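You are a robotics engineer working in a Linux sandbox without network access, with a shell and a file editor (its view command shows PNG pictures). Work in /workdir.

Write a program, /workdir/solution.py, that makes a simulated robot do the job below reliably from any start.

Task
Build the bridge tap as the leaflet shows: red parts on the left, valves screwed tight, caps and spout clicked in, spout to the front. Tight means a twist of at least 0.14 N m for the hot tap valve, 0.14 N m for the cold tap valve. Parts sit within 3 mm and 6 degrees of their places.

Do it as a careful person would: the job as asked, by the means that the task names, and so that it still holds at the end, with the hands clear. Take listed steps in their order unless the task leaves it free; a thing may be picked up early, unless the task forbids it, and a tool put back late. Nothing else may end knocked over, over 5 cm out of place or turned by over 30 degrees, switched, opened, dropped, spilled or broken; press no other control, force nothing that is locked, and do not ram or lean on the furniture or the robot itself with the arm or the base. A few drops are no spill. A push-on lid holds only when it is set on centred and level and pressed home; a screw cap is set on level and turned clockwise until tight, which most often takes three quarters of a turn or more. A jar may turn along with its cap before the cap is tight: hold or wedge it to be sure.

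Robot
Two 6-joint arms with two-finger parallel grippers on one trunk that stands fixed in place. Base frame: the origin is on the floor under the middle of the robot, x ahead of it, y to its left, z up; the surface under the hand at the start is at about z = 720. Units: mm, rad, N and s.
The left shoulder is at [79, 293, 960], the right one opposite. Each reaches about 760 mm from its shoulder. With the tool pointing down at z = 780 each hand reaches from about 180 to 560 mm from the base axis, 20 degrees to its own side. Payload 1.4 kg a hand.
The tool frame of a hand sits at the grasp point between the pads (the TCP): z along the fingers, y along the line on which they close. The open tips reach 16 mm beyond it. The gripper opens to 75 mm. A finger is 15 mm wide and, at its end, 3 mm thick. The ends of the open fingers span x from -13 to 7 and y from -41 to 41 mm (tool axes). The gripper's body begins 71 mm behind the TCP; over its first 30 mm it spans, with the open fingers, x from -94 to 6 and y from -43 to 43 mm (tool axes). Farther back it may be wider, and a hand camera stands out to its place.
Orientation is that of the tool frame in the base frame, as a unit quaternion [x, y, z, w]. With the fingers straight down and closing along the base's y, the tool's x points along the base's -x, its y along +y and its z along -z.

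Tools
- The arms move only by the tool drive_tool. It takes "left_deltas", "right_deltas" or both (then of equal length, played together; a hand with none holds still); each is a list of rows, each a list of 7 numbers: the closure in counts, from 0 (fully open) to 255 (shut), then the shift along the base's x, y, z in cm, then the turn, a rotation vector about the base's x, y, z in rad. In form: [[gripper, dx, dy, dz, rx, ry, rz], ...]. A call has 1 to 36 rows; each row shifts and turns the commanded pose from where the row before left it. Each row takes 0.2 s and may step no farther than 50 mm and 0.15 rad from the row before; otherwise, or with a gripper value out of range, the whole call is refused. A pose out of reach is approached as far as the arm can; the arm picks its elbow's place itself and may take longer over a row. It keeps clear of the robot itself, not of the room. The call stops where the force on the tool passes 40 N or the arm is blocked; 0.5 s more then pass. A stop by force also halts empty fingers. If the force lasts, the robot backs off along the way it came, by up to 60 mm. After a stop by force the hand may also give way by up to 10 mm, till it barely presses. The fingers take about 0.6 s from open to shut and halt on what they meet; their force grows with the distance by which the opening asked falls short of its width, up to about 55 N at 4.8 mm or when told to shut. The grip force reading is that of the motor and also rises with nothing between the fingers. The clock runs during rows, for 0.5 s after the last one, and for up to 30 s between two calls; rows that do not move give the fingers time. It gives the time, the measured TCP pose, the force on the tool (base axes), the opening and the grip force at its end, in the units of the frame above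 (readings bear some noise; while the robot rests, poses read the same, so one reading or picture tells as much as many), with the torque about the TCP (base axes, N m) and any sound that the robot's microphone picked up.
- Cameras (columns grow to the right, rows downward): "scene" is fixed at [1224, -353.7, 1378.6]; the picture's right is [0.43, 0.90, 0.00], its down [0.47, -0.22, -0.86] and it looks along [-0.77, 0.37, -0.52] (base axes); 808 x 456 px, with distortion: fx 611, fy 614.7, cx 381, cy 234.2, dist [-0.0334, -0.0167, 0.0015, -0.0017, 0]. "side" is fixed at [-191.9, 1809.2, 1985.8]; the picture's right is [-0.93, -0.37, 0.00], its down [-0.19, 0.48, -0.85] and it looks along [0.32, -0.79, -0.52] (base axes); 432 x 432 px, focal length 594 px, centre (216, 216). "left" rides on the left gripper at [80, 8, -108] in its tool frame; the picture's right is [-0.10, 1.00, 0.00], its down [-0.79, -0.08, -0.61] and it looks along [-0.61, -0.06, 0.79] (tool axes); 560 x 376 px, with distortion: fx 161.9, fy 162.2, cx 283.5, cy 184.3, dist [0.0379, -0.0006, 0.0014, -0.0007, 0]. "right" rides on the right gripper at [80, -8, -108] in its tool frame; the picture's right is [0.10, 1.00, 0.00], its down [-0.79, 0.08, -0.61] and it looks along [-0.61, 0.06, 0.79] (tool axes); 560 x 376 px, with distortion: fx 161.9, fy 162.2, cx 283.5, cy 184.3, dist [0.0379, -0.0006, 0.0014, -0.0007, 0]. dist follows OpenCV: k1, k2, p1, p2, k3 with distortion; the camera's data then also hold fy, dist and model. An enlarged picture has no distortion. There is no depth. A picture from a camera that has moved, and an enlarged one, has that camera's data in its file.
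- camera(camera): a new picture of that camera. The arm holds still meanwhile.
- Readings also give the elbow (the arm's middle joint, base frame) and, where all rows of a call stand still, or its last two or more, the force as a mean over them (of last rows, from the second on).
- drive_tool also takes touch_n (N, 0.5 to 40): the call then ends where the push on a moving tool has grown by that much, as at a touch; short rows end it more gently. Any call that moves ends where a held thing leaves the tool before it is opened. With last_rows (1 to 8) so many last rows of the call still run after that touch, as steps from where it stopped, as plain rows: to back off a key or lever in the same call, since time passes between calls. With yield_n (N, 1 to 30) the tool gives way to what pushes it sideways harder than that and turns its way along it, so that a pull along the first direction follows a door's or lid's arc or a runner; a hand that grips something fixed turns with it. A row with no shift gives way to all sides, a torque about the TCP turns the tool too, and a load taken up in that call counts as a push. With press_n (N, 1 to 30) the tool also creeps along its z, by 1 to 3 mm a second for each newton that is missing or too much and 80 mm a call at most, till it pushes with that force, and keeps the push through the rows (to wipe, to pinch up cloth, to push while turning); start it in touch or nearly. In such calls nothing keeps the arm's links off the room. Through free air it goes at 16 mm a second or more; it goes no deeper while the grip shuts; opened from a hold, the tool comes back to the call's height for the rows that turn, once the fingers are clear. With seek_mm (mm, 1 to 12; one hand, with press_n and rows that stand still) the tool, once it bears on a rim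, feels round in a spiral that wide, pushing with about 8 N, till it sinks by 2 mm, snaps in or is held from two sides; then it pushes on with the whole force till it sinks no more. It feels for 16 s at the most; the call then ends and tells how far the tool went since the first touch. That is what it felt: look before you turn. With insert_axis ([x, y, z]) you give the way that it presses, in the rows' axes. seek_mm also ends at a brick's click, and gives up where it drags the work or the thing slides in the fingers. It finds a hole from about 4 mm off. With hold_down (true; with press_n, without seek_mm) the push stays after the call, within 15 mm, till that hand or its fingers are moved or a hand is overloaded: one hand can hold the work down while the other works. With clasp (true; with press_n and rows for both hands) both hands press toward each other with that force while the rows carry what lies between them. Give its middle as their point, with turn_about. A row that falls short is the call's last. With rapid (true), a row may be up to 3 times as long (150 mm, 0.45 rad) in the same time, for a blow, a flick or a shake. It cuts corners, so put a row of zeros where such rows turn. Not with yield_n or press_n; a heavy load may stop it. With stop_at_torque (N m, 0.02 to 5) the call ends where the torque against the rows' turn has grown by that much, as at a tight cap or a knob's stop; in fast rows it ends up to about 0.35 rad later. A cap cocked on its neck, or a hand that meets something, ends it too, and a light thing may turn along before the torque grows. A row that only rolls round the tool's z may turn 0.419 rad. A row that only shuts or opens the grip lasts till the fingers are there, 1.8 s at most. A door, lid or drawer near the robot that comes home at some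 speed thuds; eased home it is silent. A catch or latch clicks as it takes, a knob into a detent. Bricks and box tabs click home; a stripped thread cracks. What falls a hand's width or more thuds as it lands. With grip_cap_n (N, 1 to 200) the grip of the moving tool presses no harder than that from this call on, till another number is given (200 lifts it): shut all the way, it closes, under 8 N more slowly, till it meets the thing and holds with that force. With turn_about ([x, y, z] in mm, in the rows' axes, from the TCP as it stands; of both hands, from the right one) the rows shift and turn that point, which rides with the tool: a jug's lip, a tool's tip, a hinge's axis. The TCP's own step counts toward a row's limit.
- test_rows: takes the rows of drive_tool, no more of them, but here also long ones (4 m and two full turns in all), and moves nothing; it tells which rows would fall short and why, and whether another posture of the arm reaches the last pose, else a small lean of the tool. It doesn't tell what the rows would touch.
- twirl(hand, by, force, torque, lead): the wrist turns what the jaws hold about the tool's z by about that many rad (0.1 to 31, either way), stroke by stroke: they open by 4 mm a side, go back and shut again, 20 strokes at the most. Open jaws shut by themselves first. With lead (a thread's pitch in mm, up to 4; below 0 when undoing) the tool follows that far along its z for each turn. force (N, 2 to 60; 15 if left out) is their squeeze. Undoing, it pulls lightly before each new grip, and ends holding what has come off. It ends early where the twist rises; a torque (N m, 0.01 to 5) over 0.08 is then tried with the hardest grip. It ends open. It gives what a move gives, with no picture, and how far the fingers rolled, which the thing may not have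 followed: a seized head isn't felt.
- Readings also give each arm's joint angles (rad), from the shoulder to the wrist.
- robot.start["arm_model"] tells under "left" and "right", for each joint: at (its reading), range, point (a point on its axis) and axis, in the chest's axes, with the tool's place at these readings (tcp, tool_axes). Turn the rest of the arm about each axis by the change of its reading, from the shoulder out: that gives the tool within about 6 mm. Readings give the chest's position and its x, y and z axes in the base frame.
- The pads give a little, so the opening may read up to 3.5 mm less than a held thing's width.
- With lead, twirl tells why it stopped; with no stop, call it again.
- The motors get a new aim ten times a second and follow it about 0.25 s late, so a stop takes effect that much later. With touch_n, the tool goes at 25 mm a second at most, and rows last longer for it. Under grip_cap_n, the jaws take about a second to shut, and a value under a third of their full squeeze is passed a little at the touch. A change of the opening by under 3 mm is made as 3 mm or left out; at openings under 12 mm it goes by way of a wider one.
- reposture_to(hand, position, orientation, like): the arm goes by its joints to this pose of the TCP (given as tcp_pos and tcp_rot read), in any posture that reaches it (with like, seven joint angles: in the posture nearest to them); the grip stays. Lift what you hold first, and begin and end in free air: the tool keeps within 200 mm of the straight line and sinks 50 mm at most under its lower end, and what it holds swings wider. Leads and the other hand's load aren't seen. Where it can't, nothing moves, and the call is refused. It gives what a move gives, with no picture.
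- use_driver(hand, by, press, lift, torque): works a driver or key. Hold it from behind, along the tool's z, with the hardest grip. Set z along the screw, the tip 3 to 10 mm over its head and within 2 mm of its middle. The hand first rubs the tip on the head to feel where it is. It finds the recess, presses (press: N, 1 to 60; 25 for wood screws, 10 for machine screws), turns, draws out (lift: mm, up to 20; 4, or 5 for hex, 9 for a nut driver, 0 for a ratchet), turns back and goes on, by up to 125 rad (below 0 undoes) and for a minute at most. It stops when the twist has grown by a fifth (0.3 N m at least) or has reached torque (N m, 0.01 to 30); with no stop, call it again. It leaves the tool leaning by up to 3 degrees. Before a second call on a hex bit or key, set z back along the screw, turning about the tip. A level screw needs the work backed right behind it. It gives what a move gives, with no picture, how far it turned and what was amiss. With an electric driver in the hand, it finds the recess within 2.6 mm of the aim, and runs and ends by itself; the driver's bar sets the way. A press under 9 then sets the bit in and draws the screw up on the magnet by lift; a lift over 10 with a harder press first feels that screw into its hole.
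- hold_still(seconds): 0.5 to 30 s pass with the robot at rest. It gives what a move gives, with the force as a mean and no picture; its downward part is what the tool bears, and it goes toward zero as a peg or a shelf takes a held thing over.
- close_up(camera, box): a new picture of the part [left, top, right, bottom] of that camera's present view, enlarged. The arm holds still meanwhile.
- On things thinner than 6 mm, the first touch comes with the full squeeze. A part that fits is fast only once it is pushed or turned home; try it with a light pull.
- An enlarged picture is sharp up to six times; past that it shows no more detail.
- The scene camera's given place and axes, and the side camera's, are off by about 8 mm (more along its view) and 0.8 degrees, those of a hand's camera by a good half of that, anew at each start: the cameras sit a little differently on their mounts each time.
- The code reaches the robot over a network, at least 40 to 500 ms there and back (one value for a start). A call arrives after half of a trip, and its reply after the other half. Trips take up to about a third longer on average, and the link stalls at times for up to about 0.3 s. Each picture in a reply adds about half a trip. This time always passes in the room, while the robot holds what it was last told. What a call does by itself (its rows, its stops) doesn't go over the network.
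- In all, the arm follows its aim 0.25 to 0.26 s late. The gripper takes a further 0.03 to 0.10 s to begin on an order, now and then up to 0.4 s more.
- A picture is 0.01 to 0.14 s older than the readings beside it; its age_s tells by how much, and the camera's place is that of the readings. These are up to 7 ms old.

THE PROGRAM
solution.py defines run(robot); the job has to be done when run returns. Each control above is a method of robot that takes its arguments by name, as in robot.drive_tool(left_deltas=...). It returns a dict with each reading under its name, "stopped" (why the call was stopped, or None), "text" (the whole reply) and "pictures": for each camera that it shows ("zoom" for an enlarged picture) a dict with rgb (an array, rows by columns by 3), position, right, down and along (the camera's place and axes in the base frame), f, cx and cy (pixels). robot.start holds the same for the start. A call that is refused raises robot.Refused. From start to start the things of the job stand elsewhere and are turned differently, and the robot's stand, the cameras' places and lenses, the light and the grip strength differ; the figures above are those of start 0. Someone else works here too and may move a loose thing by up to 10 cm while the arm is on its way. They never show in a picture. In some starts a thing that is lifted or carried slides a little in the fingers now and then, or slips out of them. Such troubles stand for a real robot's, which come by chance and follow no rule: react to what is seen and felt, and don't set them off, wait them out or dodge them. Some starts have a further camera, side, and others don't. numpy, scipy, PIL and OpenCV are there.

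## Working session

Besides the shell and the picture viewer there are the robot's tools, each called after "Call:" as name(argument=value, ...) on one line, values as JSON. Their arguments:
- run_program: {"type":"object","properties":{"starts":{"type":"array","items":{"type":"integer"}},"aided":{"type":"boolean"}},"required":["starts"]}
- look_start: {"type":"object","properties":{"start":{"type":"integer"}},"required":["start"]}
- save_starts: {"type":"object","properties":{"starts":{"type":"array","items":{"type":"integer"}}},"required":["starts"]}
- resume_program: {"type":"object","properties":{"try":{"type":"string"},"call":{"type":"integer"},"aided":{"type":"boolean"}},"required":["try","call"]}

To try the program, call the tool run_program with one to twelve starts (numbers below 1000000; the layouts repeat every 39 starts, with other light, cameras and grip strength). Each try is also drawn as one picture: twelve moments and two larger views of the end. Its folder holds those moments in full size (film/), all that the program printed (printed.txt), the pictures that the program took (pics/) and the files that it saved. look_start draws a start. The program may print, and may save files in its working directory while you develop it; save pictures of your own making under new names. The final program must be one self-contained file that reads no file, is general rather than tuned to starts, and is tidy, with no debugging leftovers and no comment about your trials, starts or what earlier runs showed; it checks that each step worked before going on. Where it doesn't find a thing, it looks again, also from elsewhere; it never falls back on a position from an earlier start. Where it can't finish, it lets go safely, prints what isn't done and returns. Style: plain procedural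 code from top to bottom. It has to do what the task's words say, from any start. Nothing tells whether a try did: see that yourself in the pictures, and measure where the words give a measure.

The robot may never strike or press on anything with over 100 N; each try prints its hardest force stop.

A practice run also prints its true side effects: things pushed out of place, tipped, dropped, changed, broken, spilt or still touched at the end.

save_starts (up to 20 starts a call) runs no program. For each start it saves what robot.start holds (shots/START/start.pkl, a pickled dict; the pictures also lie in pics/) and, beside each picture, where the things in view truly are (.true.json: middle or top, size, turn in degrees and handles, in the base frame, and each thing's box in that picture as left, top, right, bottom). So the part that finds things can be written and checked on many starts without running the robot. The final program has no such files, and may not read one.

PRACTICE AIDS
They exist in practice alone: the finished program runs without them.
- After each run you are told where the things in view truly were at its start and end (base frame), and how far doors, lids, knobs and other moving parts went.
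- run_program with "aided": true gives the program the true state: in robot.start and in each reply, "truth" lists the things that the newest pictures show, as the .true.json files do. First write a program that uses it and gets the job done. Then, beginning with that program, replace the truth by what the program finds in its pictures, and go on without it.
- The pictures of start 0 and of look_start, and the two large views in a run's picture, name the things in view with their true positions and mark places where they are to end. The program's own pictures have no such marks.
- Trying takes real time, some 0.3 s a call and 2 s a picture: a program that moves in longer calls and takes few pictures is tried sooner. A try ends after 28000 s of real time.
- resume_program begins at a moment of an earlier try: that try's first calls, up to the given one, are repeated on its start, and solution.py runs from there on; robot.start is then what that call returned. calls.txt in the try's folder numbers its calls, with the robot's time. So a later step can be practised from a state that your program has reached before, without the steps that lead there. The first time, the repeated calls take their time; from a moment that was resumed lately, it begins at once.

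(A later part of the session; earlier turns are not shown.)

View /workdir/pics/m0.png

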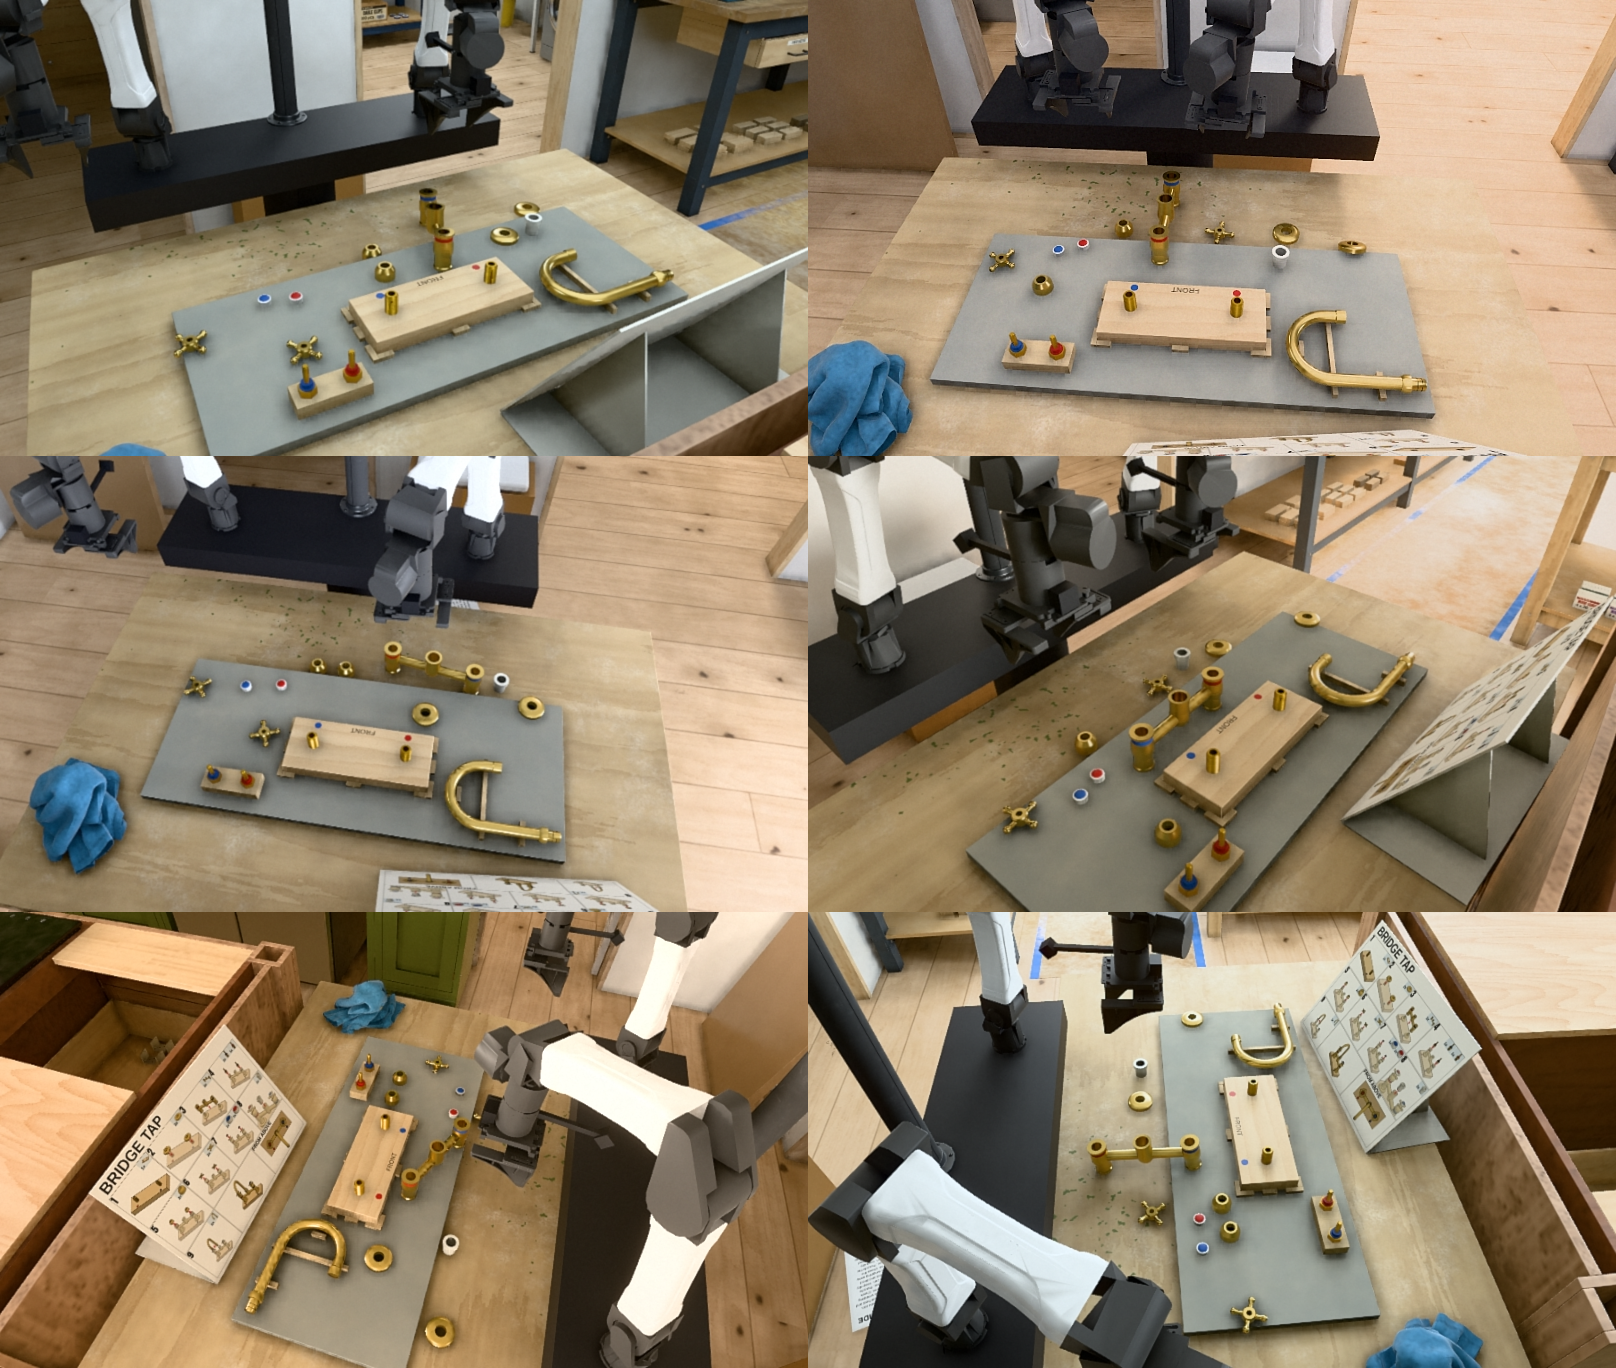

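```bash
cd /workdir; cat > lay.py <<'E'
import json,pickle,numpy as np
def truth(s):
    T={}
    for c in ['scene','left','right','side']:
        try: d=json.load(open(f'shots/{s}/pics/000_{c}.true.json'))
        except: continue
        for t in d['things']: T[(t['name'],tuple(t['centre']))]=t
    return [T[k] for k in sorted(T)]
if __name__=='__main__':
  for s in range(39):
    T=truth(s); d=pickle.load(open(f'shots/{s}/start.pkl','rb'))
    g=lambda n:[t for t in T if t['name']==n]
    f=lambda t:'(%d,%d,%d%s)'%(*t['centre'],(' T%d'%t['tilt']) if t['tilt'] else '')
    b=g('bridge body')[0]
    print(s,len(T),'deck',f(g('oak tap deck')[0]),g('oak tap deck')[0]['yaw'],'body',f(b),b['yaw'],'fl',*map(f,g('deck flange')),'sh',*map(f,g('valve shroud')),'h',*map(f,g('cross handle')),'bush',*map(f,g('spout bush')),'cap',*map(f,g('hot index cap')+g('cold index cap')), 'side' in d['pictures'])
E
python3 lay.py
```

```text
0 15 deck (560,60,770) -90.0 body (371,152,769 T6) 160.0 fl (337,395,726) (425,275,744) sh (352,29,732) (438,16,750) h (475,-325,746) (561,-174,746) bush (432,334,755) cap (436,-146,744) (420,-195,744) True
1 15 deck (560,60,770) -90.0 body (330,5,769 T6) 179.0 fl (323,248,726) (363,374,738 T29) sh (335,-83,732) (507,-203,750) h (334,113,728) (453,-297,746) bush (419,229,755) cap (400,-151,744) (420,-195,744) True
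2 15 deck (560,110,770) -90.0 body (337,229,759) 80.0 fl (392,444,744) (443,227,744) sh (349,41,732) (351,-22,732) h (454,-260,746) (541,-88,746) bush (339,378,737) cap (420,-85,744) (435,-159,744) True
3 15 deck (560,10,770) -90.0 body (452,-29,777) -88.0 fl (341,222,726) (437,407,744) sh (342,-139,732) (574,-197,750) h (329,51,728) (395,-310,746) bush (322,131,737) cap (420,-185,744) (431,-229,744) True
4 15 deck (560,10,770) -90.0 body (428,-25,777) -114.0 fl (332,313,726) (481,218,744) sh (575,-255,750) (575,-185,750) h (342,-200,728) (496,-333,746) bush (353,148,737) cap (420,-185,744) (419,-259,744) True
5 15 deck (560,110,770) -90.0 body (327,55,769 T6) -6.0 fl (320,236,726) (457,482,744) sh (465,-55,750) (473,-116,750) h (333,-54,728) (484,-272,746) bush (325,324,737) cap (420,-85,744) (420,-145,744) True
6 15 deck (610,10,770) -90.0 body (374,-28,769 T6) -18.0 fl (400,137,735 T21) (451,402,744) sh (377,-140,732) (386,-238,732) h (545,-290,746) (645,-192,746) bush (436,267,755) cap (477,-165,744) (470,-245,744) True
7 15 deck (560,-90,770) -90.0 body (336,-106,769 T6) 150.0 fl (352,14,735 T22) (443,301,744) sh (349,-214,732) (597,-313,750) h (492,-458,746) (519,-275,746) bush (482,158,755) cap (420,-285,744) (424,-359,744) True
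8 15 deck (560,10,770) -90.0 body (373,-60,769 T6) -1.0 fl (431,342,744) (432,131,744) sh (318,-208,732 T180) (355,-1,732) h (368,-129,743 T41) (439,-362,746) bush (321,129,737) cap (433,-197,744) (422,-261,744) True
9 15 deck (560,10,770) -90.0 body (438,-38,777) -71.0 fl (325,5,726) (403,369,744) sh (340,-248,732) (529,-265,750) h (430,-325,746) (495,-195,746) bush (383,215,755) cap (420,-185,744) (420,-245,744) True
10 15 deck (560,10,770) -90.0 body (350,75,769 T6) 180.0 fl (353,364,735 T22) (435,252,744) sh (321,-258,732) (611,-162,750) h (393,-82,746) (458,-315,746) bush (362,213,737) cap (420,-185,744) (432,-229,744) True
11 15 deck (560,110,770) -90.0 body (318,41,769 T6) 135.0 fl (402,427,744) (458,67,744) sh (325,-147,732) (603,-140,750) h (456,-218,746) (495,-95,746) bush (410,262,755) cap (401,-91,744) (420,-145,744) True
12 15 deck (560,10,770) -90.0 body (428,10,777) -90.0 fl (348,162,735 T20) (407,340,744) sh (328,-57,732) (603,-217,750) h (357,-133,736 T24) (431,-313,746) bush (356,274,737) cap (420,-185,744) (429,-230,744) True
13 15 deck (610,60,770) -90.0 body (386,84,759) 92.0 fl (401,423,735 T21) (485,212,744) sh (490,-46,750) (633,-192,750) h (374,-162,728) (461,-301,746) bush (384,240,737) cap (470,-135,744) (453,-178,744) True
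14 15 deck (560,110,770) -90.0 body (428,110,777) -90.0 fl (414,495,744) (415,273,744) sh (495,-157,750) (592,-163,750) h (355,-119,735 T32) (427,-269,746) bush (264,122,734 T83) cap (437,-71,744) (420,-145,744) True
15 15 deck (560,-40,770) -90.0 body (428,-40,777) -90.0 fl (348,290,726) (459,234,744) sh (328,-16,732) (491,-252,750) h (324,-135,728) (432,-388,746) bush (463,161,755) cap (420,-235,744) (420,-295,744) True
16 15 deck (560,-90,770) -90.0 body (428,-90,777) -90.0 fl (337,86,726) (439,240,744) sh (313,-371,732 T180) (511,-318,750) h (357,-182,735 T33) (498,-460,746) bush (327,6,737) cap (402,-274,744) (420,-345,744) True
17 15 deck (560,60,770) -90.0 body (377,152,769 T6) 10.0 fl (354,370,736 T22) (382,260,744) sh (353,51,732) (547,-150,750) h (335,-157,728) (463,-262,746) bush (438,346,755) cap (420,-135,744) (420,-195,744) True
18 15 deck (660,-40,770) -90.0 body (446,-8,769 T6) -113.0 fl (422,184,726) (516,338,744) sh (513,-165,750) (572,-306,750) h (453,-251,735 T21) (510,-389,746) bush (496,186,755) cap (520,-235,744) (520,-295,744) True
19 15 deck (610,60,770) -90.0 body (393,-60,759) -81.0 fl (435,397,744) (489,225,744) sh (487,-76,750) (621,-141,750) h (492,-279,746) (539,-164,746) bush (400,193,737) cap (470,-135,744) (470,-195,744) True
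20 15 deck (560,60,770) -90.0 body (428,60,777) -90.0 fl (364,364,738 T30) (389,290,744) sh (327,125,732 T180) (359,29,741 T37) h (409,-266,746) (486,-132,746) bush (361,227,737) cap (420,-135,744) (420,-195,744) True
21 15 deck (610,-90,770) -90.0 body (374,-6,769 T6) -167.0 fl (409,106,737 T25) (493,253,744) sh (439,-202,750) (625,-355,750) h (523,-447,746) (545,-295,746) bush (506,83,755) cap (451,-282,744) (470,-345,744) True
22 15 deck (560,60,770) -90.0 body (327,-5,769 T6) -41.0 fl (385,427,744) (386,274,744) sh (354,-212,740 T30) (575,-135,750) h (492,-255,746) (504,-136,746) bush (447,125,755) cap (420,-135,744) (420,-195,744) True
23 15 deck (560,-40,770) -90.0 body (345,-113,769 T6) -168.0 fl (339,274,726) (403,-9,744) sh (511,-251,750) (596,-287,750) h (323,-290,728) (472,-351,746) bush (433,177,755) cap (420,-235,744) (402,-290,744) True
24 15 deck (560,60,770) -90.0 body (428,60,777) -90.0 fl (360,405,737 T27) (423,299,744) sh (521,-144,750) (606,-180,750) h (349,-87,734 T28) (493,-319,746) bush (296,118,737 T180) cap (438,-126,744) (420,-195,744) True
25 15 deck (560,110,770) -90.0 body (365,54,769 T6) 114.0 fl (347,260,726) (454,418,744) sh (314,-174,732 T180) (610,-81,750) h (456,-250,746) (495,-95,746) bush (473,112,755) cap (420,-85,744) (420,-145,744) True
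26 15 deck (660,10,770) -90.0 body (389,9,738 T90) -72.0 fl (425,266,726) (557,321,744) sh (426,-142,732) (454,-222,732) h (523,-359,746) (546,-86,746) bush (493,171,755) cap (520,-185,744) (520,-245,744) True
27 15 deck (560,-90,770) -90.0 body (285,-124,738 T90) 77.0 fl (334,244,726) (438,-152,744) sh (479,-325,750) (541,-361,750) h (352,-350,734 T30) (437,-469,746) bush (461,0,755) cap (420,-285,744) (420,-345,744) True
28 15 deck (560,-40,770) -90.0 body (346,80,769 T6) -173.0 fl (360,280,737 T26) (472,201,744) sh (331,-150,732) (526,-315,750) h (425,-391,746) (447,-146,746) bush (345,-60,737) cap (420,-235,744) (420,-295,744) True
29 15 deck (610,10,770) -90.0 body (404,43,769 T6) -149.0 fl (470,388,744) (507,291,744) sh (402,-165,732) (641,-254,750) h (538,-317,746) (545,-195,746) bush (399,284,737) cap (470,-185,744) (470,-245,744) True
30 15 deck (610,10,770) -90.0 body (413,12,769 T6) -118.0 fl (435,347,744) (488,251,744) sh (407,-254,740 T35) (627,-272,750) h (536,-188,746) (541,-328,746) bush (375,197,737) cap (457,-186,744) (470,-245,744) True
31 15 deck (560,-40,770) -90.0 body (293,46,738 T90) -116.0 fl (335,187,726) (354,296,736 T23) sh (492,-221,750) (540,-306,750) h (341,-189,728) (483,-393,746) bush (461,58,755) cap (437,-232,744) (446,-305,744) TrueTraceback (most recent call last):
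  File "/workdir/lay.py", line 15, in <module>
    print(s,len(T),'deck',f(g('oak tap deck')[0]),g('oak tap deck')[0]['yaw'],'body',f(b),b['yaw'],'fl',*map(f,g('deck flange')),'sh',*map(f,g('valve shroud')),'h',*map(f,g('cross handle')),'bush',*map(f,g('spout bush')),'cap',*map(f,g('hot index cap')+g('cold index cap')), 'side' in d['pictures'])
                            ~~~~~~~~~~~~~~~~~^^^
IndexError: list index out of range
```

```bash
cd /workdir; cat > solution.py <<'E'
import numpy as np
def run(robot):
    s=robot.start
    print(s['text'])
    r=robot.close_up(camera='scene',box=[80,100,310,380])
    print(r['text'])
    print({k:v for k,v in r['pictures']['zoom'].items() if k!='rgb'}, r['pictures']['zoom']['rgb'].shape)
    # tilt left hand forward
    r=robot.drive_tool(left_deltas=[[0,1.5,-1.5,0,0,-0.1,0]]*9)
    print(r['text']); print(r['pictures'].keys())
    r=robot.camera(camera='left')
    print(r['text'])
    r=robot.close_up(camera='left',box=[180,60,400,260])
    print({k:v for k,v in r['pictures']['zoom'].items() if k!='rgb'}, r['pictures']['zoom']['rgb'].shape)
    print([a for a in dir(robot) if not a.startswith('_')])
E
```

```text
(no output)
```

Call:
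run_program(starts=[4], aided=true)

```text
start 4: the program ran to its end; ended at 4 s after 4 calls; force stops 0; side effects: none; picture: runs/003_start4/film.png
truly, at the start (base frame, mm): deck flange middle [481.0, 218.0, 744.0], turned -115.0 degrees; deck flange middle [332.0, 313.0, 726.0], turned 52.0 degrees; bridge body middle [428.0, -25.0, 777.0], turned -114.0 degrees; valve shroud middle [575.0, -185.0, 750.0], turned -90.0 degrees; cross handle middle [342.0, -200.0, 728.0], turned 74.0 degrees; valve shroud middle [575.0, -255.0, 750.0], turned -90.0 degrees; cross handle middle [496.0, -333.0, 746.0], turned 1.0 degrees; spout bush middle [353.0, 148.0, 737.0], turned 41.0 degrees; hot tap valve middle [655.0, -185.0, 774.0], turned -90.0 degrees; hot index cap middle [420.0, -185.0, 744.0], turned -90.0 degrees; cold tap valve middle [655.0, -250.0, 774.0], turned -90.0 degrees; cold index cap middle [419.0, -259.0, 744.0], turned 36.0 degrees; swan neck spout middle [611.0, 287.0, 760.0], turned 110.0 degrees; oak tap deck middle [560.0, 10.0, 770.0], turned -90.0 degrees; tap kit board middle [540.0, 10.0, 740.0], turned -90.0 degrees
truly, at the end (base frame, mm): deck flange middle [481.0, 218.0, 744.0], turned -115.0 degrees; deck flange middle [332.0, 313.0, 726.0], turned 52.0 degrees; bridge body middle [428.0, -25.0, 777.0], turned -114.0 degrees; valve shroud middle [575.0, -185.0, 750.0], turned -90.0 degrees; cross handle middle [342.0, -200.0, 728.0], turned 74.0 degrees; valve shroud middle [575.0, -255.0, 750.0], turned -90.0 degrees; cross handle middle [496.0, -333.0, 746.0], turned 1.0 degrees; spout bush middle [353.0, 148.0, 737.0], turned 41.0 degrees; hot tap valve middle [655.0, -185.0, 774.0], turned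 -90.0 degrees; hot index cap middle [420.0, -185.0, 744.0], turned -90.0 degrees; cold tap valve middle [655.0, -250.0, 774.0], turned -90.0 degrees; cold index cap middle [419.0, -259.0, 744.0], turned 36.0 degrees; swan neck spout middle [611.0, 287.0, 760.0], turned 110.0 degrees; oak tap deck middle [560.0, 10.0, 770.0], turned -90.0 degrees; tap kit board middle [540.0, 10.0, 740.0], turned -90.0 degrees
time_s: 0.0
left_tcp_pos: [265.2, 66.9, 963.4]
left_tcp_rot: [0.008, 1.0, -0.002, 0.005]
left_contact_force: [1.1, 0.8, 0.4]
left_torque: [-0.01, -0.02, 0.06]
left_finger_gap: 75.0
left_gripper_force: 0.1
left_joint angles: [0.756, 0.257, 0.0, 1.597, 1.278, 1.574, 0.74]
left_elbow: [124.0, 240.0, 1214.8]
right_tcp_pos: [249.6, -474.9, 961.0]
right_tcp_rot: [0.008, 1.0, 0.002, -0.008]
right_contact_force: [0.0, 0.3, 0.0]
right_torque: [-0.01, 0.02, 0.01]
right_finger_gap: 75.0
right_gripper_force: 0.0
right_joint angles: [-0.641, 0.093, 0.0, 1.808, 1.255, 1.578, -0.625]
right_elbow: [95.1, -325.9, 1222.9]
chest position: [0.1, -0.1, 960.0]
chest axes: [[1.0, -0.0004, 0.0], [0.0004, 1.0, 0.0], [0.0, 0.0, 1.0]]
1.61 times; it has an f, cx and cy of its own
{'position': array([ 367.3,  572.4, 1629. ]), 'right': array([-0.9572, -0.2895,  0.    ]), 'down': array([-0.2358,  0.7796, -0.5802]), 'along': array([ 0.168 , -0.5553, -0.8145]), 'f': 770.0, 'cx': 707.0, 'cy': 218.8, 'age_s': 0.094} (455, 808, 3)
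time_s: 3.0
left_tcp_pos: [393.3, -60.8, 961.6]
left_tcp_rot: [0.008, 0.905, 0.002, 0.425]
left_contact_force: [-1.8, 4.3, -0.9]
left_torque: [0.01, 0.08, 0.01]
left_finger_gap: 75.0
left_gripper_force: 0.1
left_joint angles: [0.997, 0.469, 0.0, 1.47, 0.623, 2.271, 0.763]
left_elbow: [136.0, 183.1, 1196.0]
right_tcp_pos: [249.6, -474.9, 961.0]
right_tcp_rot: [0.008, 1.0, 0.002, -0.008]
right_contact_force: [0.5, -0.6, 0.2]
right_torque: [0.02, 0.03, -0.02]
right_finger_gap: 75.0
right_gripper_force: 0.1
right_joint angles: [-0.641, 0.093, 0.0, 1.808, 1.257, 1.578, -0.625]
right_elbow: [95.1, -325.9, 1222.9]
left joints allow a turn about the tool's z of: [2.793, -1.222]
chest position: [0.1, -0.1, 960.0]
chest axes: [[1.0, 0.0, 0.0], [0.0, 1.0, 0.0], [0.0, 0.0, 1.0]]
dict_keys([])
taken
{'position': array([261.2, -51.4, 968.4]), 'right': array([0.0689, 0.9938, 0.0871]), 'down': array([ 0.0227, -0.0888,  0.9958]), 'along': array([ 0.9974, -0.0667, -0.0288]), 'f': 309.0, 'cx': 267.8, 'cy': 232.5, 'age_s': 0.039} (375, 560, 3)
['Refused', 'start']
```

```bash
cd /workdir; ls -R runs/003_start4 | head -50; cat runs/003_start4/calls.txt; sed -i "s/b=g('bridge body')\[0\]/b=(g('bridge body')+[T[0]])[0]/; s/f(g('oak tap deck')\[0\]),g('oak tap deck')\[0\]\['yaw'\]/*map(f,g('oak tap deck'))/" lay.py; python3 lay.py | tail -7; python3 -c "
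from lay import *
for s in range(39):
    T=truth(s)
    print(s,[(t['name'][:8],t['centre'],t['yaw'],t['tilt']) for t in T if 'valve' in t['name'] and 'shroud' not in t['name'] or 'swan' in t['name']]) if s%6==0 or s>31 else 0
"
```

```text
runs/003_start4:
calls.txt
film
film.png
pics
printed.txt
solution.py

runs/003_start4/film:
00_0s.png
01_0s.png
02_0s.png
03_0s.png
04_0s.png
05_0s.png
06_4s.png
07_4s.png
08_4s.png
09_4s.png
10_4s.png
11_4s.png

runs/003_start4/pics:
000_left.json
000_left.png
000_right.json
000_right.png
000_scene.json
000_scene.png
000_side.json
000_side.png
001_zoom.json
001_zoom.png
003_left.json
003_left.png
004_zoom.json
004_zoom.png
1 0.1 s close_up
2 3.0 s drive_tool
3 3.1 s camera
4 3.5 s close_up
32 13 deck body (306,149,738 T90) -69.0 fl (487,18,744) (499,452,744) sh (531,-192,750) (631,-127,750) h (387,-5,728) (521,-275,746) bush (507,113,755) cap (475,-154,744) (470,-195,744) True
33 15 deck (560,60,770) body (343,34,769 T6) 5.0 fl (429,211,744) (434,430,744) sh (352,-132,732) (611,-183,750) h (441,-65,746) (460,-293,746) bush (360,218,737) cap (420,-135,744) (434,-179,744) True
34 15 deck (560,10,770) body (344,44,769 T6) 42.0 fl (369,349,741 T38) (370,234,742 T40) sh (341,-89,732) (575,-255,750) h (331,-219,728) (406,-326,746) bush (462,-90,755) cap (420,-185,744) (420,-245,744) True
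35 15 deck (610,-40,770) body (417,24,769 T6) -150.0 fl (378,210,726) (496,314,744) sh (398,-130,732) (399,-228,732) h (495,-400,746) (630,-309,746) bush (446,134,755) cap (470,-235,744) (487,-313,744) True
36 15 deck (560,10,770) body (295,84,738 T90) -87.0 fl (327,292,726) (421,355,744) sh (515,-214,750) (575,-185,750) h (342,-231,728) (458,-336,746) bush (405,281,755) cap (420,-185,744) (420,-245,744) True
37 15 deck (610,-90,770) body (388,-21,769 T6) 139.0 fl (440,120,744) (452,236,744) sh (394,-226,732) (405,-335,740 T32) h (514,-450,746) (631,-352,746) bush (505,146,755) cap (470,-285,744) (486,-326,744) True
38 15 deck (560,-90,770) body (348,-144,769 T6) -14.0 fl (428,290,744) (489,180,744) sh (482,-372,750) (572,-346,750) h (327,-254,728) (398,-412,746) bush (354,88,737) cap (430,-274,744) (420,-345,744) True
0 [('cold tap', [655.0, -200.0, 774.0], -90.0, 0), ('hot tap ', [655.0, -135.0, 774.0], -90.0, 0), ('swan nec', [611.0, 337.0, 760.0], 111.0, 90)]
6 [('cold tap', [705.0, -250.0, 774.0], -90.0, 0), ('hot tap ', [705.0, -185.0, 774.0], -90.0, 0), ('swan nec', [661.0, 287.0, 760.0], 111.0, 90)]
12 [('cold tap', [655.0, -250.0, 774.0], -90.0, 0), ('hot tap ', [655.0, -185.0, 774.0], -90.0, 0), ('swan nec', [611.0, 287.0, 760.0], 110.0, 90)]
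18 [('cold tap', [755.0, -300.0, 774.0], -90.0, 0), ('hot tap ', [755.0, -235.0, 774.0], -90.0, 0), ('swan nec', [711.0, 237.0, 760.0], 110.0, 90)]
24 [('cold tap', [655.0, -200.0, 774.0], -90.0, 0), ('hot tap ', [655.0, -135.0, 774.0], -90.0, 0), ('swan nec', [611.0, 337.0, 760.0], 110.0, 90)]
30 [('cold tap', [705.0, -250.0, 774.0], -90.0, 0), ('hot tap ', [705.0, -185.0, 774.0], -90.0, 0), ('swan nec', [661.0, 287.0, 760.0], 110.0, 90)]
32 [('cold tap', [705.0, -200.0, 774.0], -90.0, 0), ('hot tap ', [705.0, -135.0, 774.0], -90.0, 0), ('swan nec', [661.0, 337.0, 760.0], 111.0, 90)]
33 [('cold tap', [655.0, -200.0, 774.0], -90.0, 0), ('hot tap ', [655.0, -135.0, 774.0], -90.0, 0), ('swan nec', [611.0, 337.0, 760.0], 111.0, 90)]
34 [('cold tap', [655.0, -250.0, 774.0], -90.0, 0), ('hot tap ', [655.0, -185.0, 774.0], -90.0, 0), ('swan nec', [611.0, 287.0, 760.0], 111.0, 90)]
35 [('cold tap', [705.0, -300.0, 774.0], -90.0, 0), ('hot tap ', [705.0, -235.0, 774.0], -90.0, 0), ('swan nec', [661.0, 237.0, 760.0], 111.0, 90)]
36 [('cold tap', [655.0, -250.0, 774.0], -90.0, 0), ('hot tap ', [655.0, -185.0, 774.0], -90.0, 0), ('swan nec', [611.0, 287.0, 760.0], 111.0, 90)]
37 [('cold tap', [705.0, -350.0, 774.0], -90.0, 0), ('hot tap ', [705.0, -285.0, 774.0], -90.0, 0), ('swan nec', [661.0, 187.0, 760.0], 110.0, 90)]
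38 [('cold tap', [655.0, -350.0, 774.0], -90.0, 0), ('hot tap ', [655.0, -285.0, 774.0], -90.0, 0), ('swan nec', [611.0, 187.0, 760.0], 111.0, 90)]
```

View /workdir/runs/003_start4/pics/003_left.png

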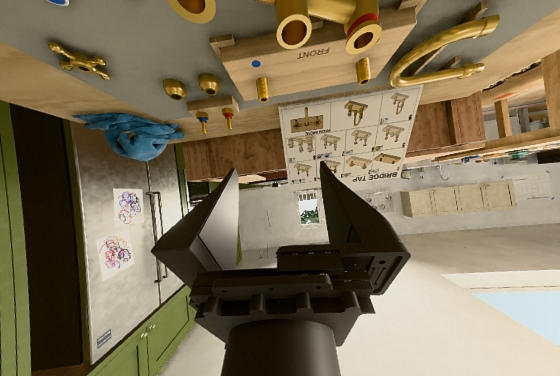

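View /workdir/runs/003_start4/pics/001_zoom.png

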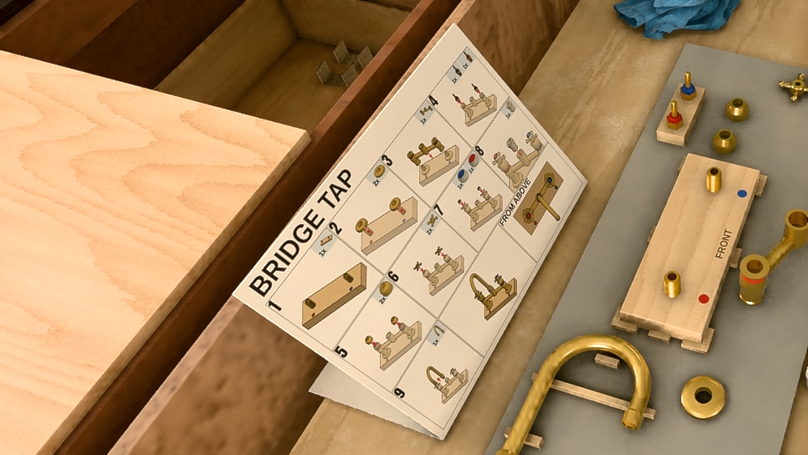

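View /workdir/runs/003_start4/film.png

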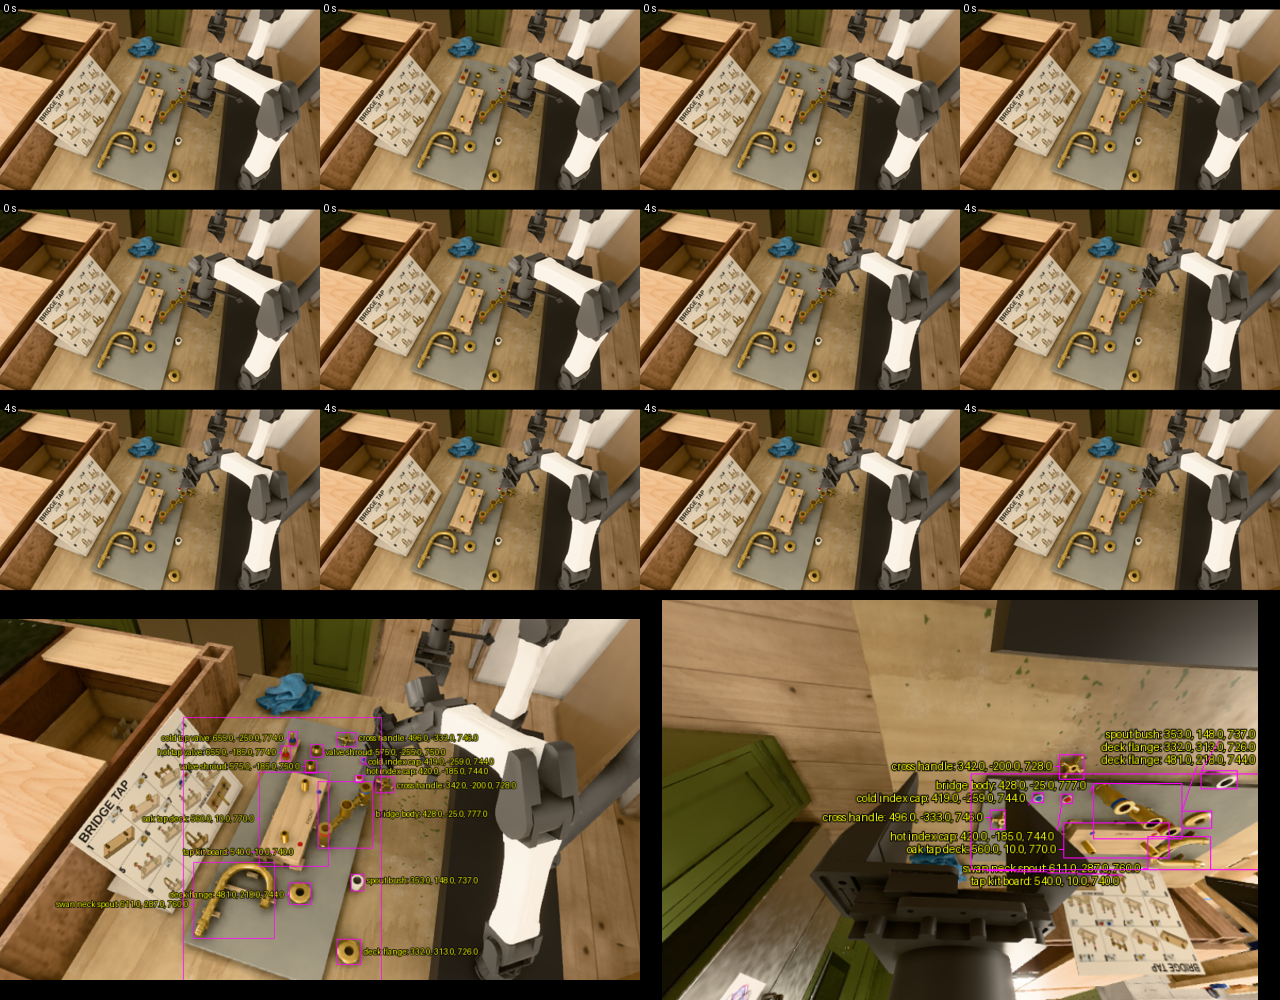

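```bash
cd /workdir; cat > solution.py <<'E'
import numpy as np, cv2
def proj(p,P):
    d=np.array(P,float)-p['position']
    x,y,z=d@p['right'],d@p['down'],d@p['along']
    x/=z;y/=z
    k=p.get('dist',np.zeros(5)); r2=x*x+y*y
    s=1+k[0]*r2+k[1]*r2*r2
    return p['cx']+p['f']*x*s,p['cy']+p.get('fy',p['f'])*y*s
def run(robot):
    s=robot.start
    r=robot.drive_tool(left_deltas=[[0,4,0,0.5,0,-0.03,0]]*8)
    r=robot.camera(camera='left')
    p=r['pictures']['left']
    r=robot.drive_tool(left_deltas=[[0,0,0,0,0,-0.1,0]]*4)
    r=robot.camera(camera='left')
    print(r['text'])
    for y in (40,100):
        for x in (200,290,380):
            robot.close_up(camera='left',box=[x,y,x+112,y+75])
E
```

```text
(no output)
```

Call:
run_program(starts=[4], aided=true)

```text
start 4: the program ran to its end; ended at 6 s after 10 calls; force stops 0; side effects: none; picture: runs/004_start4/film.png
truly, at the start (base frame, mm): deck flange middle [481.0, 218.0, 744.0], turned -115.0 degrees; deck flange middle [332.0, 313.0, 726.0], turned 52.0 degrees; bridge body middle [428.0, -25.0, 777.0], turned -114.0 degrees; valve shroud middle [575.0, -185.0, 750.0], turned -90.0 degrees; cross handle middle [342.0, -200.0, 728.0], turned 74.0 degrees; valve shroud middle [575.0, -255.0, 750.0], turned -90.0 degrees; cross handle middle [496.0, -333.0, 746.0], turned 1.0 degrees; spout bush middle [353.0, 148.0, 737.0], turned 41.0 degrees; hot tap valve middle [655.0, -185.0, 774.0], turned -90.0 degrees; hot index cap middle [420.0, -185.0, 744.0], turned -90.0 degrees; cold tap valve middle [655.0, -250.0, 774.0], turned -90.0 degrees; cold index cap middle [419.0, -259.0, 744.0], turned 36.0 degrees; swan neck spout middle [611.0, 287.0, 760.0], turned 110.0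 degrees; oak tap deck middle [560.0, 10.0, 770.0], turned -90.0 degrees; tap kit board middle [540.0, 10.0, 740.0], turned -90.0 degrees
truly, at the end (base frame, mm): deck flange middle [481.0, 218.0, 744.0], turned -115.0 degrees; deck flange middle [332.0, 313.0, 726.0], turned 52.0 degrees; bridge body middle [428.0, -25.0, 777.0], turned -114.0 degrees; valve shroud middle [575.0, -185.0, 750.0], turned -90.0 degrees; cross handle middle [342.0, -200.0, 728.0], turned 74.0 degrees; valve shroud middle [575.0, -255.0, 750.0], turned -90.0 degrees; cross handle middle [496.0, -333.0, 746.0], turned 1.0 degrees; spout bush middle [353.0, 148.0, 737.0], turned 41.0 degrees; hot tap valve middle [655.0, -185.0, 774.0], turned -90.0 degrees; hot index cap middle [420.0, -185.0, 744.0], turned -90.0 degrees; cold tap valve middle [655.0, -250.0, 774.0], turned -90.0 degrees; cold index cap middle [419.0, -259.0, 744.0], turned 36.0 degrees; swan neck spout middle [611.0, 287.0, 760.0], turned 110.0 degrees; oak tap deck middle [560.0, 10.0, 770.0], turned -90.0 degrees; tap kit board middle [540.0, 10.0, 740.0], turned -90.0 degrees
taken
```

```bash
cd /workdir; ls runs/004_start4/pics; cat > mont.py <<'E'
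import sys
from PIL import Image
# usage: mont.py out cols [rot] [scale=x] files...
a=sys.argv[1:]; out=a.pop(0); cols=int(a.pop(0)); rot=False; sc=1
if a[0]=='rot': rot=True; a.pop(0)
if a[0].startswith('scale='): sc=float(a.pop(0)[6:])
ims=[Image.open(f).convert('RGB') for f in a]
if rot: ims=[i.rotate(180) for i in ims]
if sc!=1: ims=[i.resize((int(i.width*sc),int(i.height*sc)),Image.LANCZOS) for i in ims]
w=max(i.width for i in ims);h=max(i.height for i in ims)
W=Image.new('RGB',(w*cols,h*((len(ims)+cols-1)//cols)))
from PIL import ImageDraw
for k,i in enumerate(ims):
    W.paste(i,((k%cols)*w,(k//cols)*h))
    ImageDraw.Draw(W).text(((k%cols)*w+2,(k//cols)*h+2),a[k].split('/')[-1][:-4],fill=(0,255,255))
W.save(out)
E
python3 mont.py pics/a.png 3 rot runs/004_start4/pics/00[2-9]_*.png runs/004_start4/pics/010_*.png
```

```text
000_left.json
000_left.png
000_right.json
000_right.png
000_scene.json
000_scene.png
000_side.json
000_side.png
002_left.json
002_left.png
004_left.json
004_left.png
005_zoom.json
005_zoom.png
006_zoom.json
006_zoom.png
007_zoom.json
007_zoom.png
008_zoom.json
008_zoom.png
009_zoom.json
009_zoom.png
011_zoom.json
011_zoom.pngTraceback (most recent call last):
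  File "/workdir/mont.py", line 7, in <module>
    ims=[Image.open(f).convert('RGB') for f in a]
         ~~~~~~~~~~^^^
    fp = builtins.open(filename, "rb")
FileNotFoundError: [Errno 2] No such file or directory: 'runs/004_start4/pics/010_*.png'
```

View /workdir/pics/a.png

```text
The path /workdir/pics/a.png does not exist. Please provide a valid path.
```

```bash
cd /workdir; python3 mont.py pics/a.png 3 rot runs/004_start4/pics/00[2-9]_*.png runs/004_start4/pics/011_*.png
```

```text
(no output)
```

View /workdir/pics/a.png

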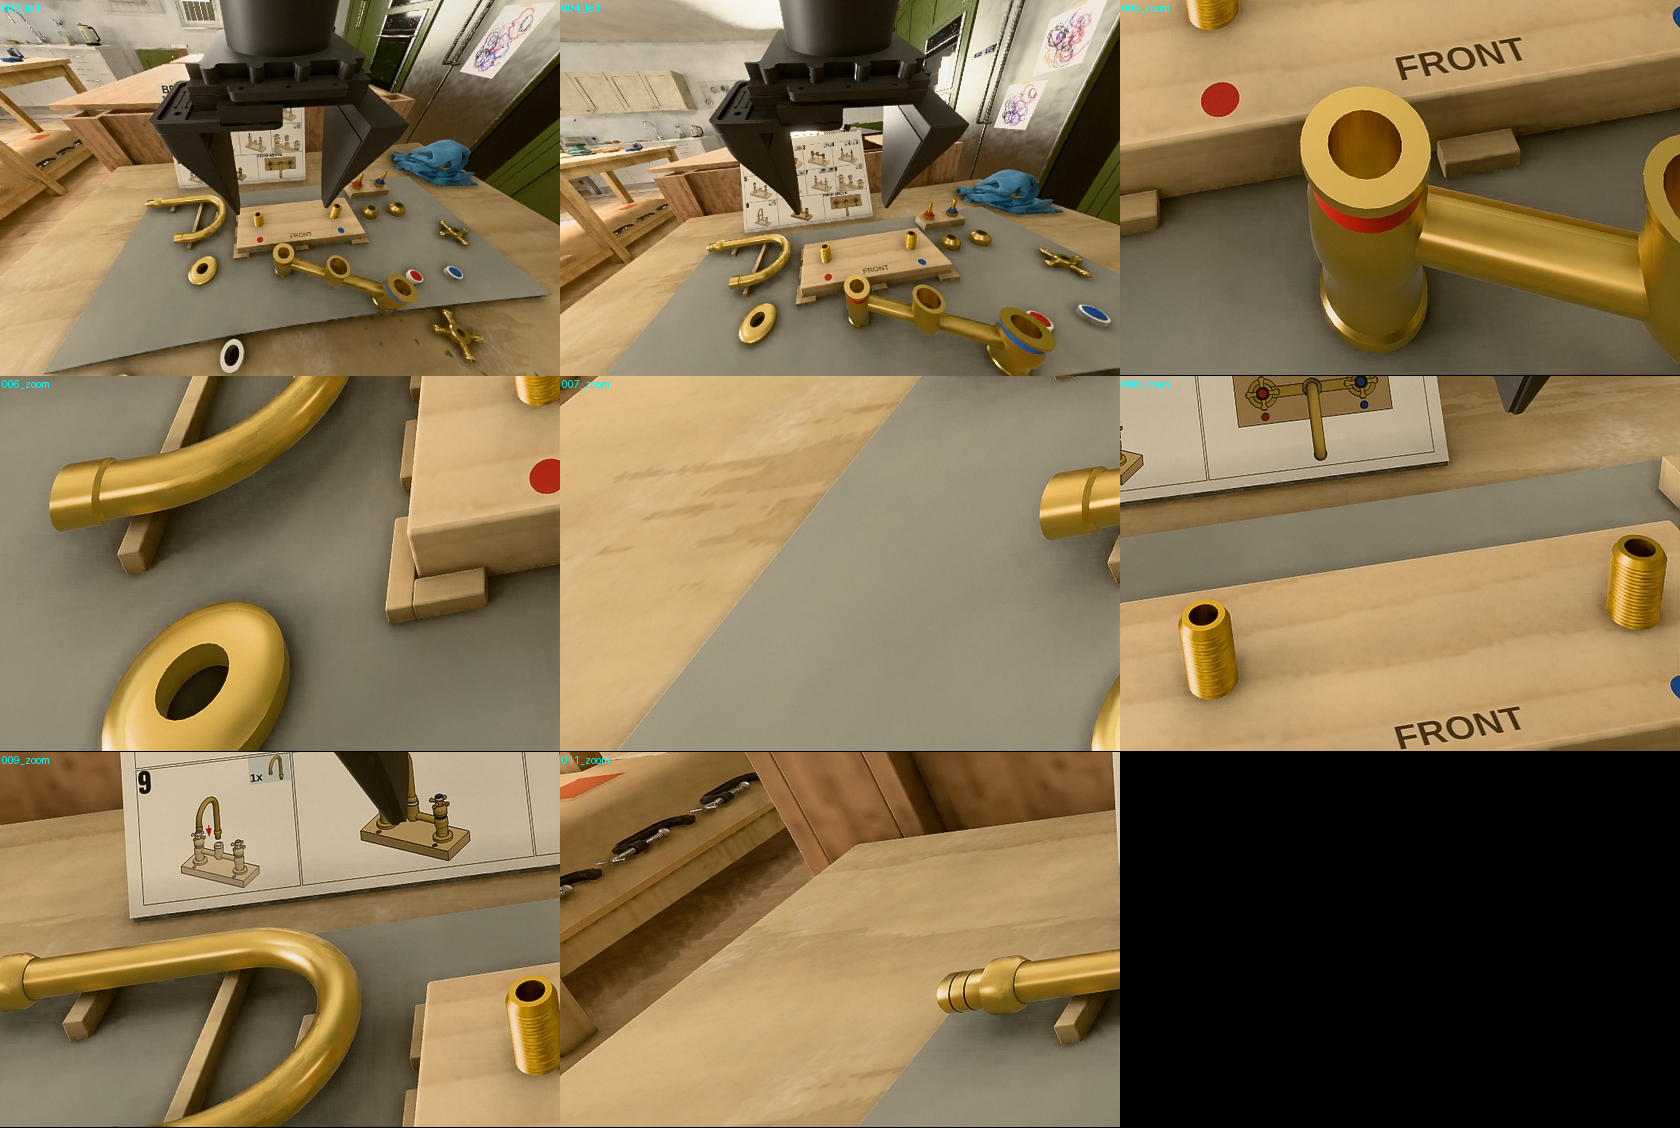

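```bash
cd /workdir; cat > solution.py <<'E'
import numpy as np, cv2
def proj(p,P):
    d=np.array(P,float)-p['position']
    x,y,z=d@p['right'],d@p['down'],d@p['along']
    x/=z;y/=z
    k=p.get('dist',np.zeros(5)); r2=x*x+y*y
    s=1+k[0]*r2+k[1]*r2*r2
    return p['cx']+p['f']*x*s,p['cy']+p.get('fy',p['f'])*y*s
def run(robot):
    s=robot.start
    r=robot.drive_tool(left_deltas=[[0,4,0.8,1.0,0,-0.14,0]]*10)
    r=robot.camera(camera='left')
    p=r['pictures']['left']
    print(r['text'])
    for z,x in ((900,900),(840,870),(770,830)):
        for y in (190,50):
            u,v=proj(p,[x,y,z])
            robot.close_up(camera='left',box=[int(u-56),int(v-37),int(u+56),int(v+38)])
E
```

```text
(no output)
```

Call:
run_program(starts=[4])

```text
start 4: the program crashed; ended at 3 s after 3 calls; force stops 0; side effects: none; picture: runs/005_start4/film.png
truly, at the start (base frame, mm): deck flange middle [481.0, 218.0, 744.0], turned -115.0 degrees; deck flange middle [332.0, 313.0, 726.0], turned 52.0 degrees; bridge body middle [428.0, -25.0, 777.0], turned -114.0 degrees; valve shroud middle [575.0, -185.0, 750.0], turned -90.0 degrees; cross handle middle [342.0, -200.0, 728.0], turned 74.0 degrees; valve shroud middle [575.0, -255.0, 750.0], turned -90.0 degrees; cross handle middle [496.0, -333.0, 746.0], turned 1.0 degrees; spout bush middle [353.0, 148.0, 737.0], turned 41.0 degrees; hot tap valve middle [655.0, -185.0, 774.0], turned -90.0 degrees; hot index cap middle [420.0, -185.0, 744.0], turned -90.0 degrees; cold tap valve middle [655.0, -250.0, 774.0], turned -90.0 degrees; cold index cap middle [419.0, -259.0, 744.0], turned 36.0 degrees; swan neck spout middle [611.0, 287.0, 760.0], turned 110.0 degrees; oak tap deck middle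 [560.0, 10.0, 770.0], turned -90.0 degrees; tap kit board middle [540.0, 10.0, 740.0], turned -90.0 degrees
truly, at the end (base frame, mm): deck flange middle [481.0, 218.0, 744.0], turned -115.0 degrees; deck flange middle [332.0, 313.0, 726.0], turned 52.0 degrees; bridge body middle [428.0, -25.0, 777.0], turned -114.0 degrees; valve shroud middle [575.0, -185.0, 750.0], turned -90.0 degrees; cross handle middle [342.0, -200.0, 728.0], turned 74.0 degrees; valve shroud middle [575.0, -255.0, 750.0], turned -90.0 degrees; cross handle middle [496.0, -333.0, 746.0], turned 1.0 degrees; spout bush middle [353.0, 148.0, 737.0], turned 41.0 degrees; hot tap valve middle [655.0, -185.0, 774.0], turned -90.0 degrees; hot index cap middle [420.0, -185.0, 744.0], turned -90.0 degrees; cold tap valve middle [655.0, -250.0, 774.0], turned -90.0 degrees; cold index cap middle [419.0, -259.0, 744.0], turned 36.0 degrees; swan neck spout middle [611.0, 287.0, 760.0], turned 110.0 degrees; bridge tap leaflet middle [855.0, 143.0, 853.0], turned -92.0 degrees; oak tap deck middle [560.0, 10.0, 770.0], turned -90.0 degrees; tap kit board middle [540.0, 10.0, 740.0], turned -90.0 degrees
taken
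Traceback (most recent call last):
  File "solution.py", line 18, in run
    robot.close_up(camera='left',box=[int(u-56),int(v-37),int(u+56),int(v+38)])
    ~~~~~~~~~~~~~~^^^^^^^^^^^^^^^^^^^^^^^^^^^^^^^^^^^^^^^^^^^^^^^^^^^^^^^^^^^^^
Refused: -4 is not a number from 0 to 376
```

```bash
cd /workdir; d=$(ls -d runs/* | tail -1); python3 mont.py pics/a.png 3 rot $d/pics/00[2-9]_*.png
```

```text
(no output)
```

View /workdir/pics/a.png

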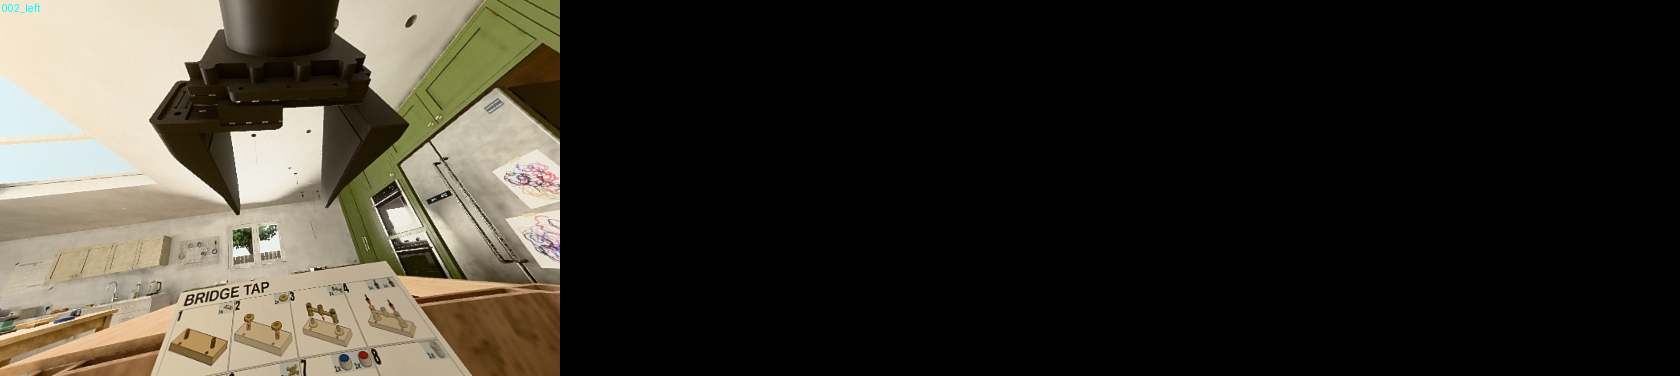

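```bash
cd /workdir; cat > solution.py <<'E'
import numpy as np, cv2
def proj(p,P):
    d=np.array(P,float)-p['position']
    x,y,z=d@p['right'],d@p['down'],d@p['along']
    x/=z;y/=z
    k=p.get('dist',np.zeros(5)); r2=x*x+y*y
    s=1+k[0]*r2+k[1]*r2*r2
    return p['cx']+p['f']*x*s,p['cy']+p.get('fy',p['f'])*y*s
def run(robot):
    s=robot.start
    r=robot.drive_tool(left_deltas=[[0,4,0.8,1.0,0,-0.085,0]]*10)
    r=robot.camera(camera='left')
    p=r['pictures']['left']
    for z,x in ((900,880),(835,845),(765,810)):
        for y in (230,60):
            u,v=proj(p,[x,y,z])
            v=np.clip(v,45,330)
            robot.close_up(camera='left',box=[int(u-60),int(v-40),int(u+60),int(v+40)])
E
```

```text
(no output)
```

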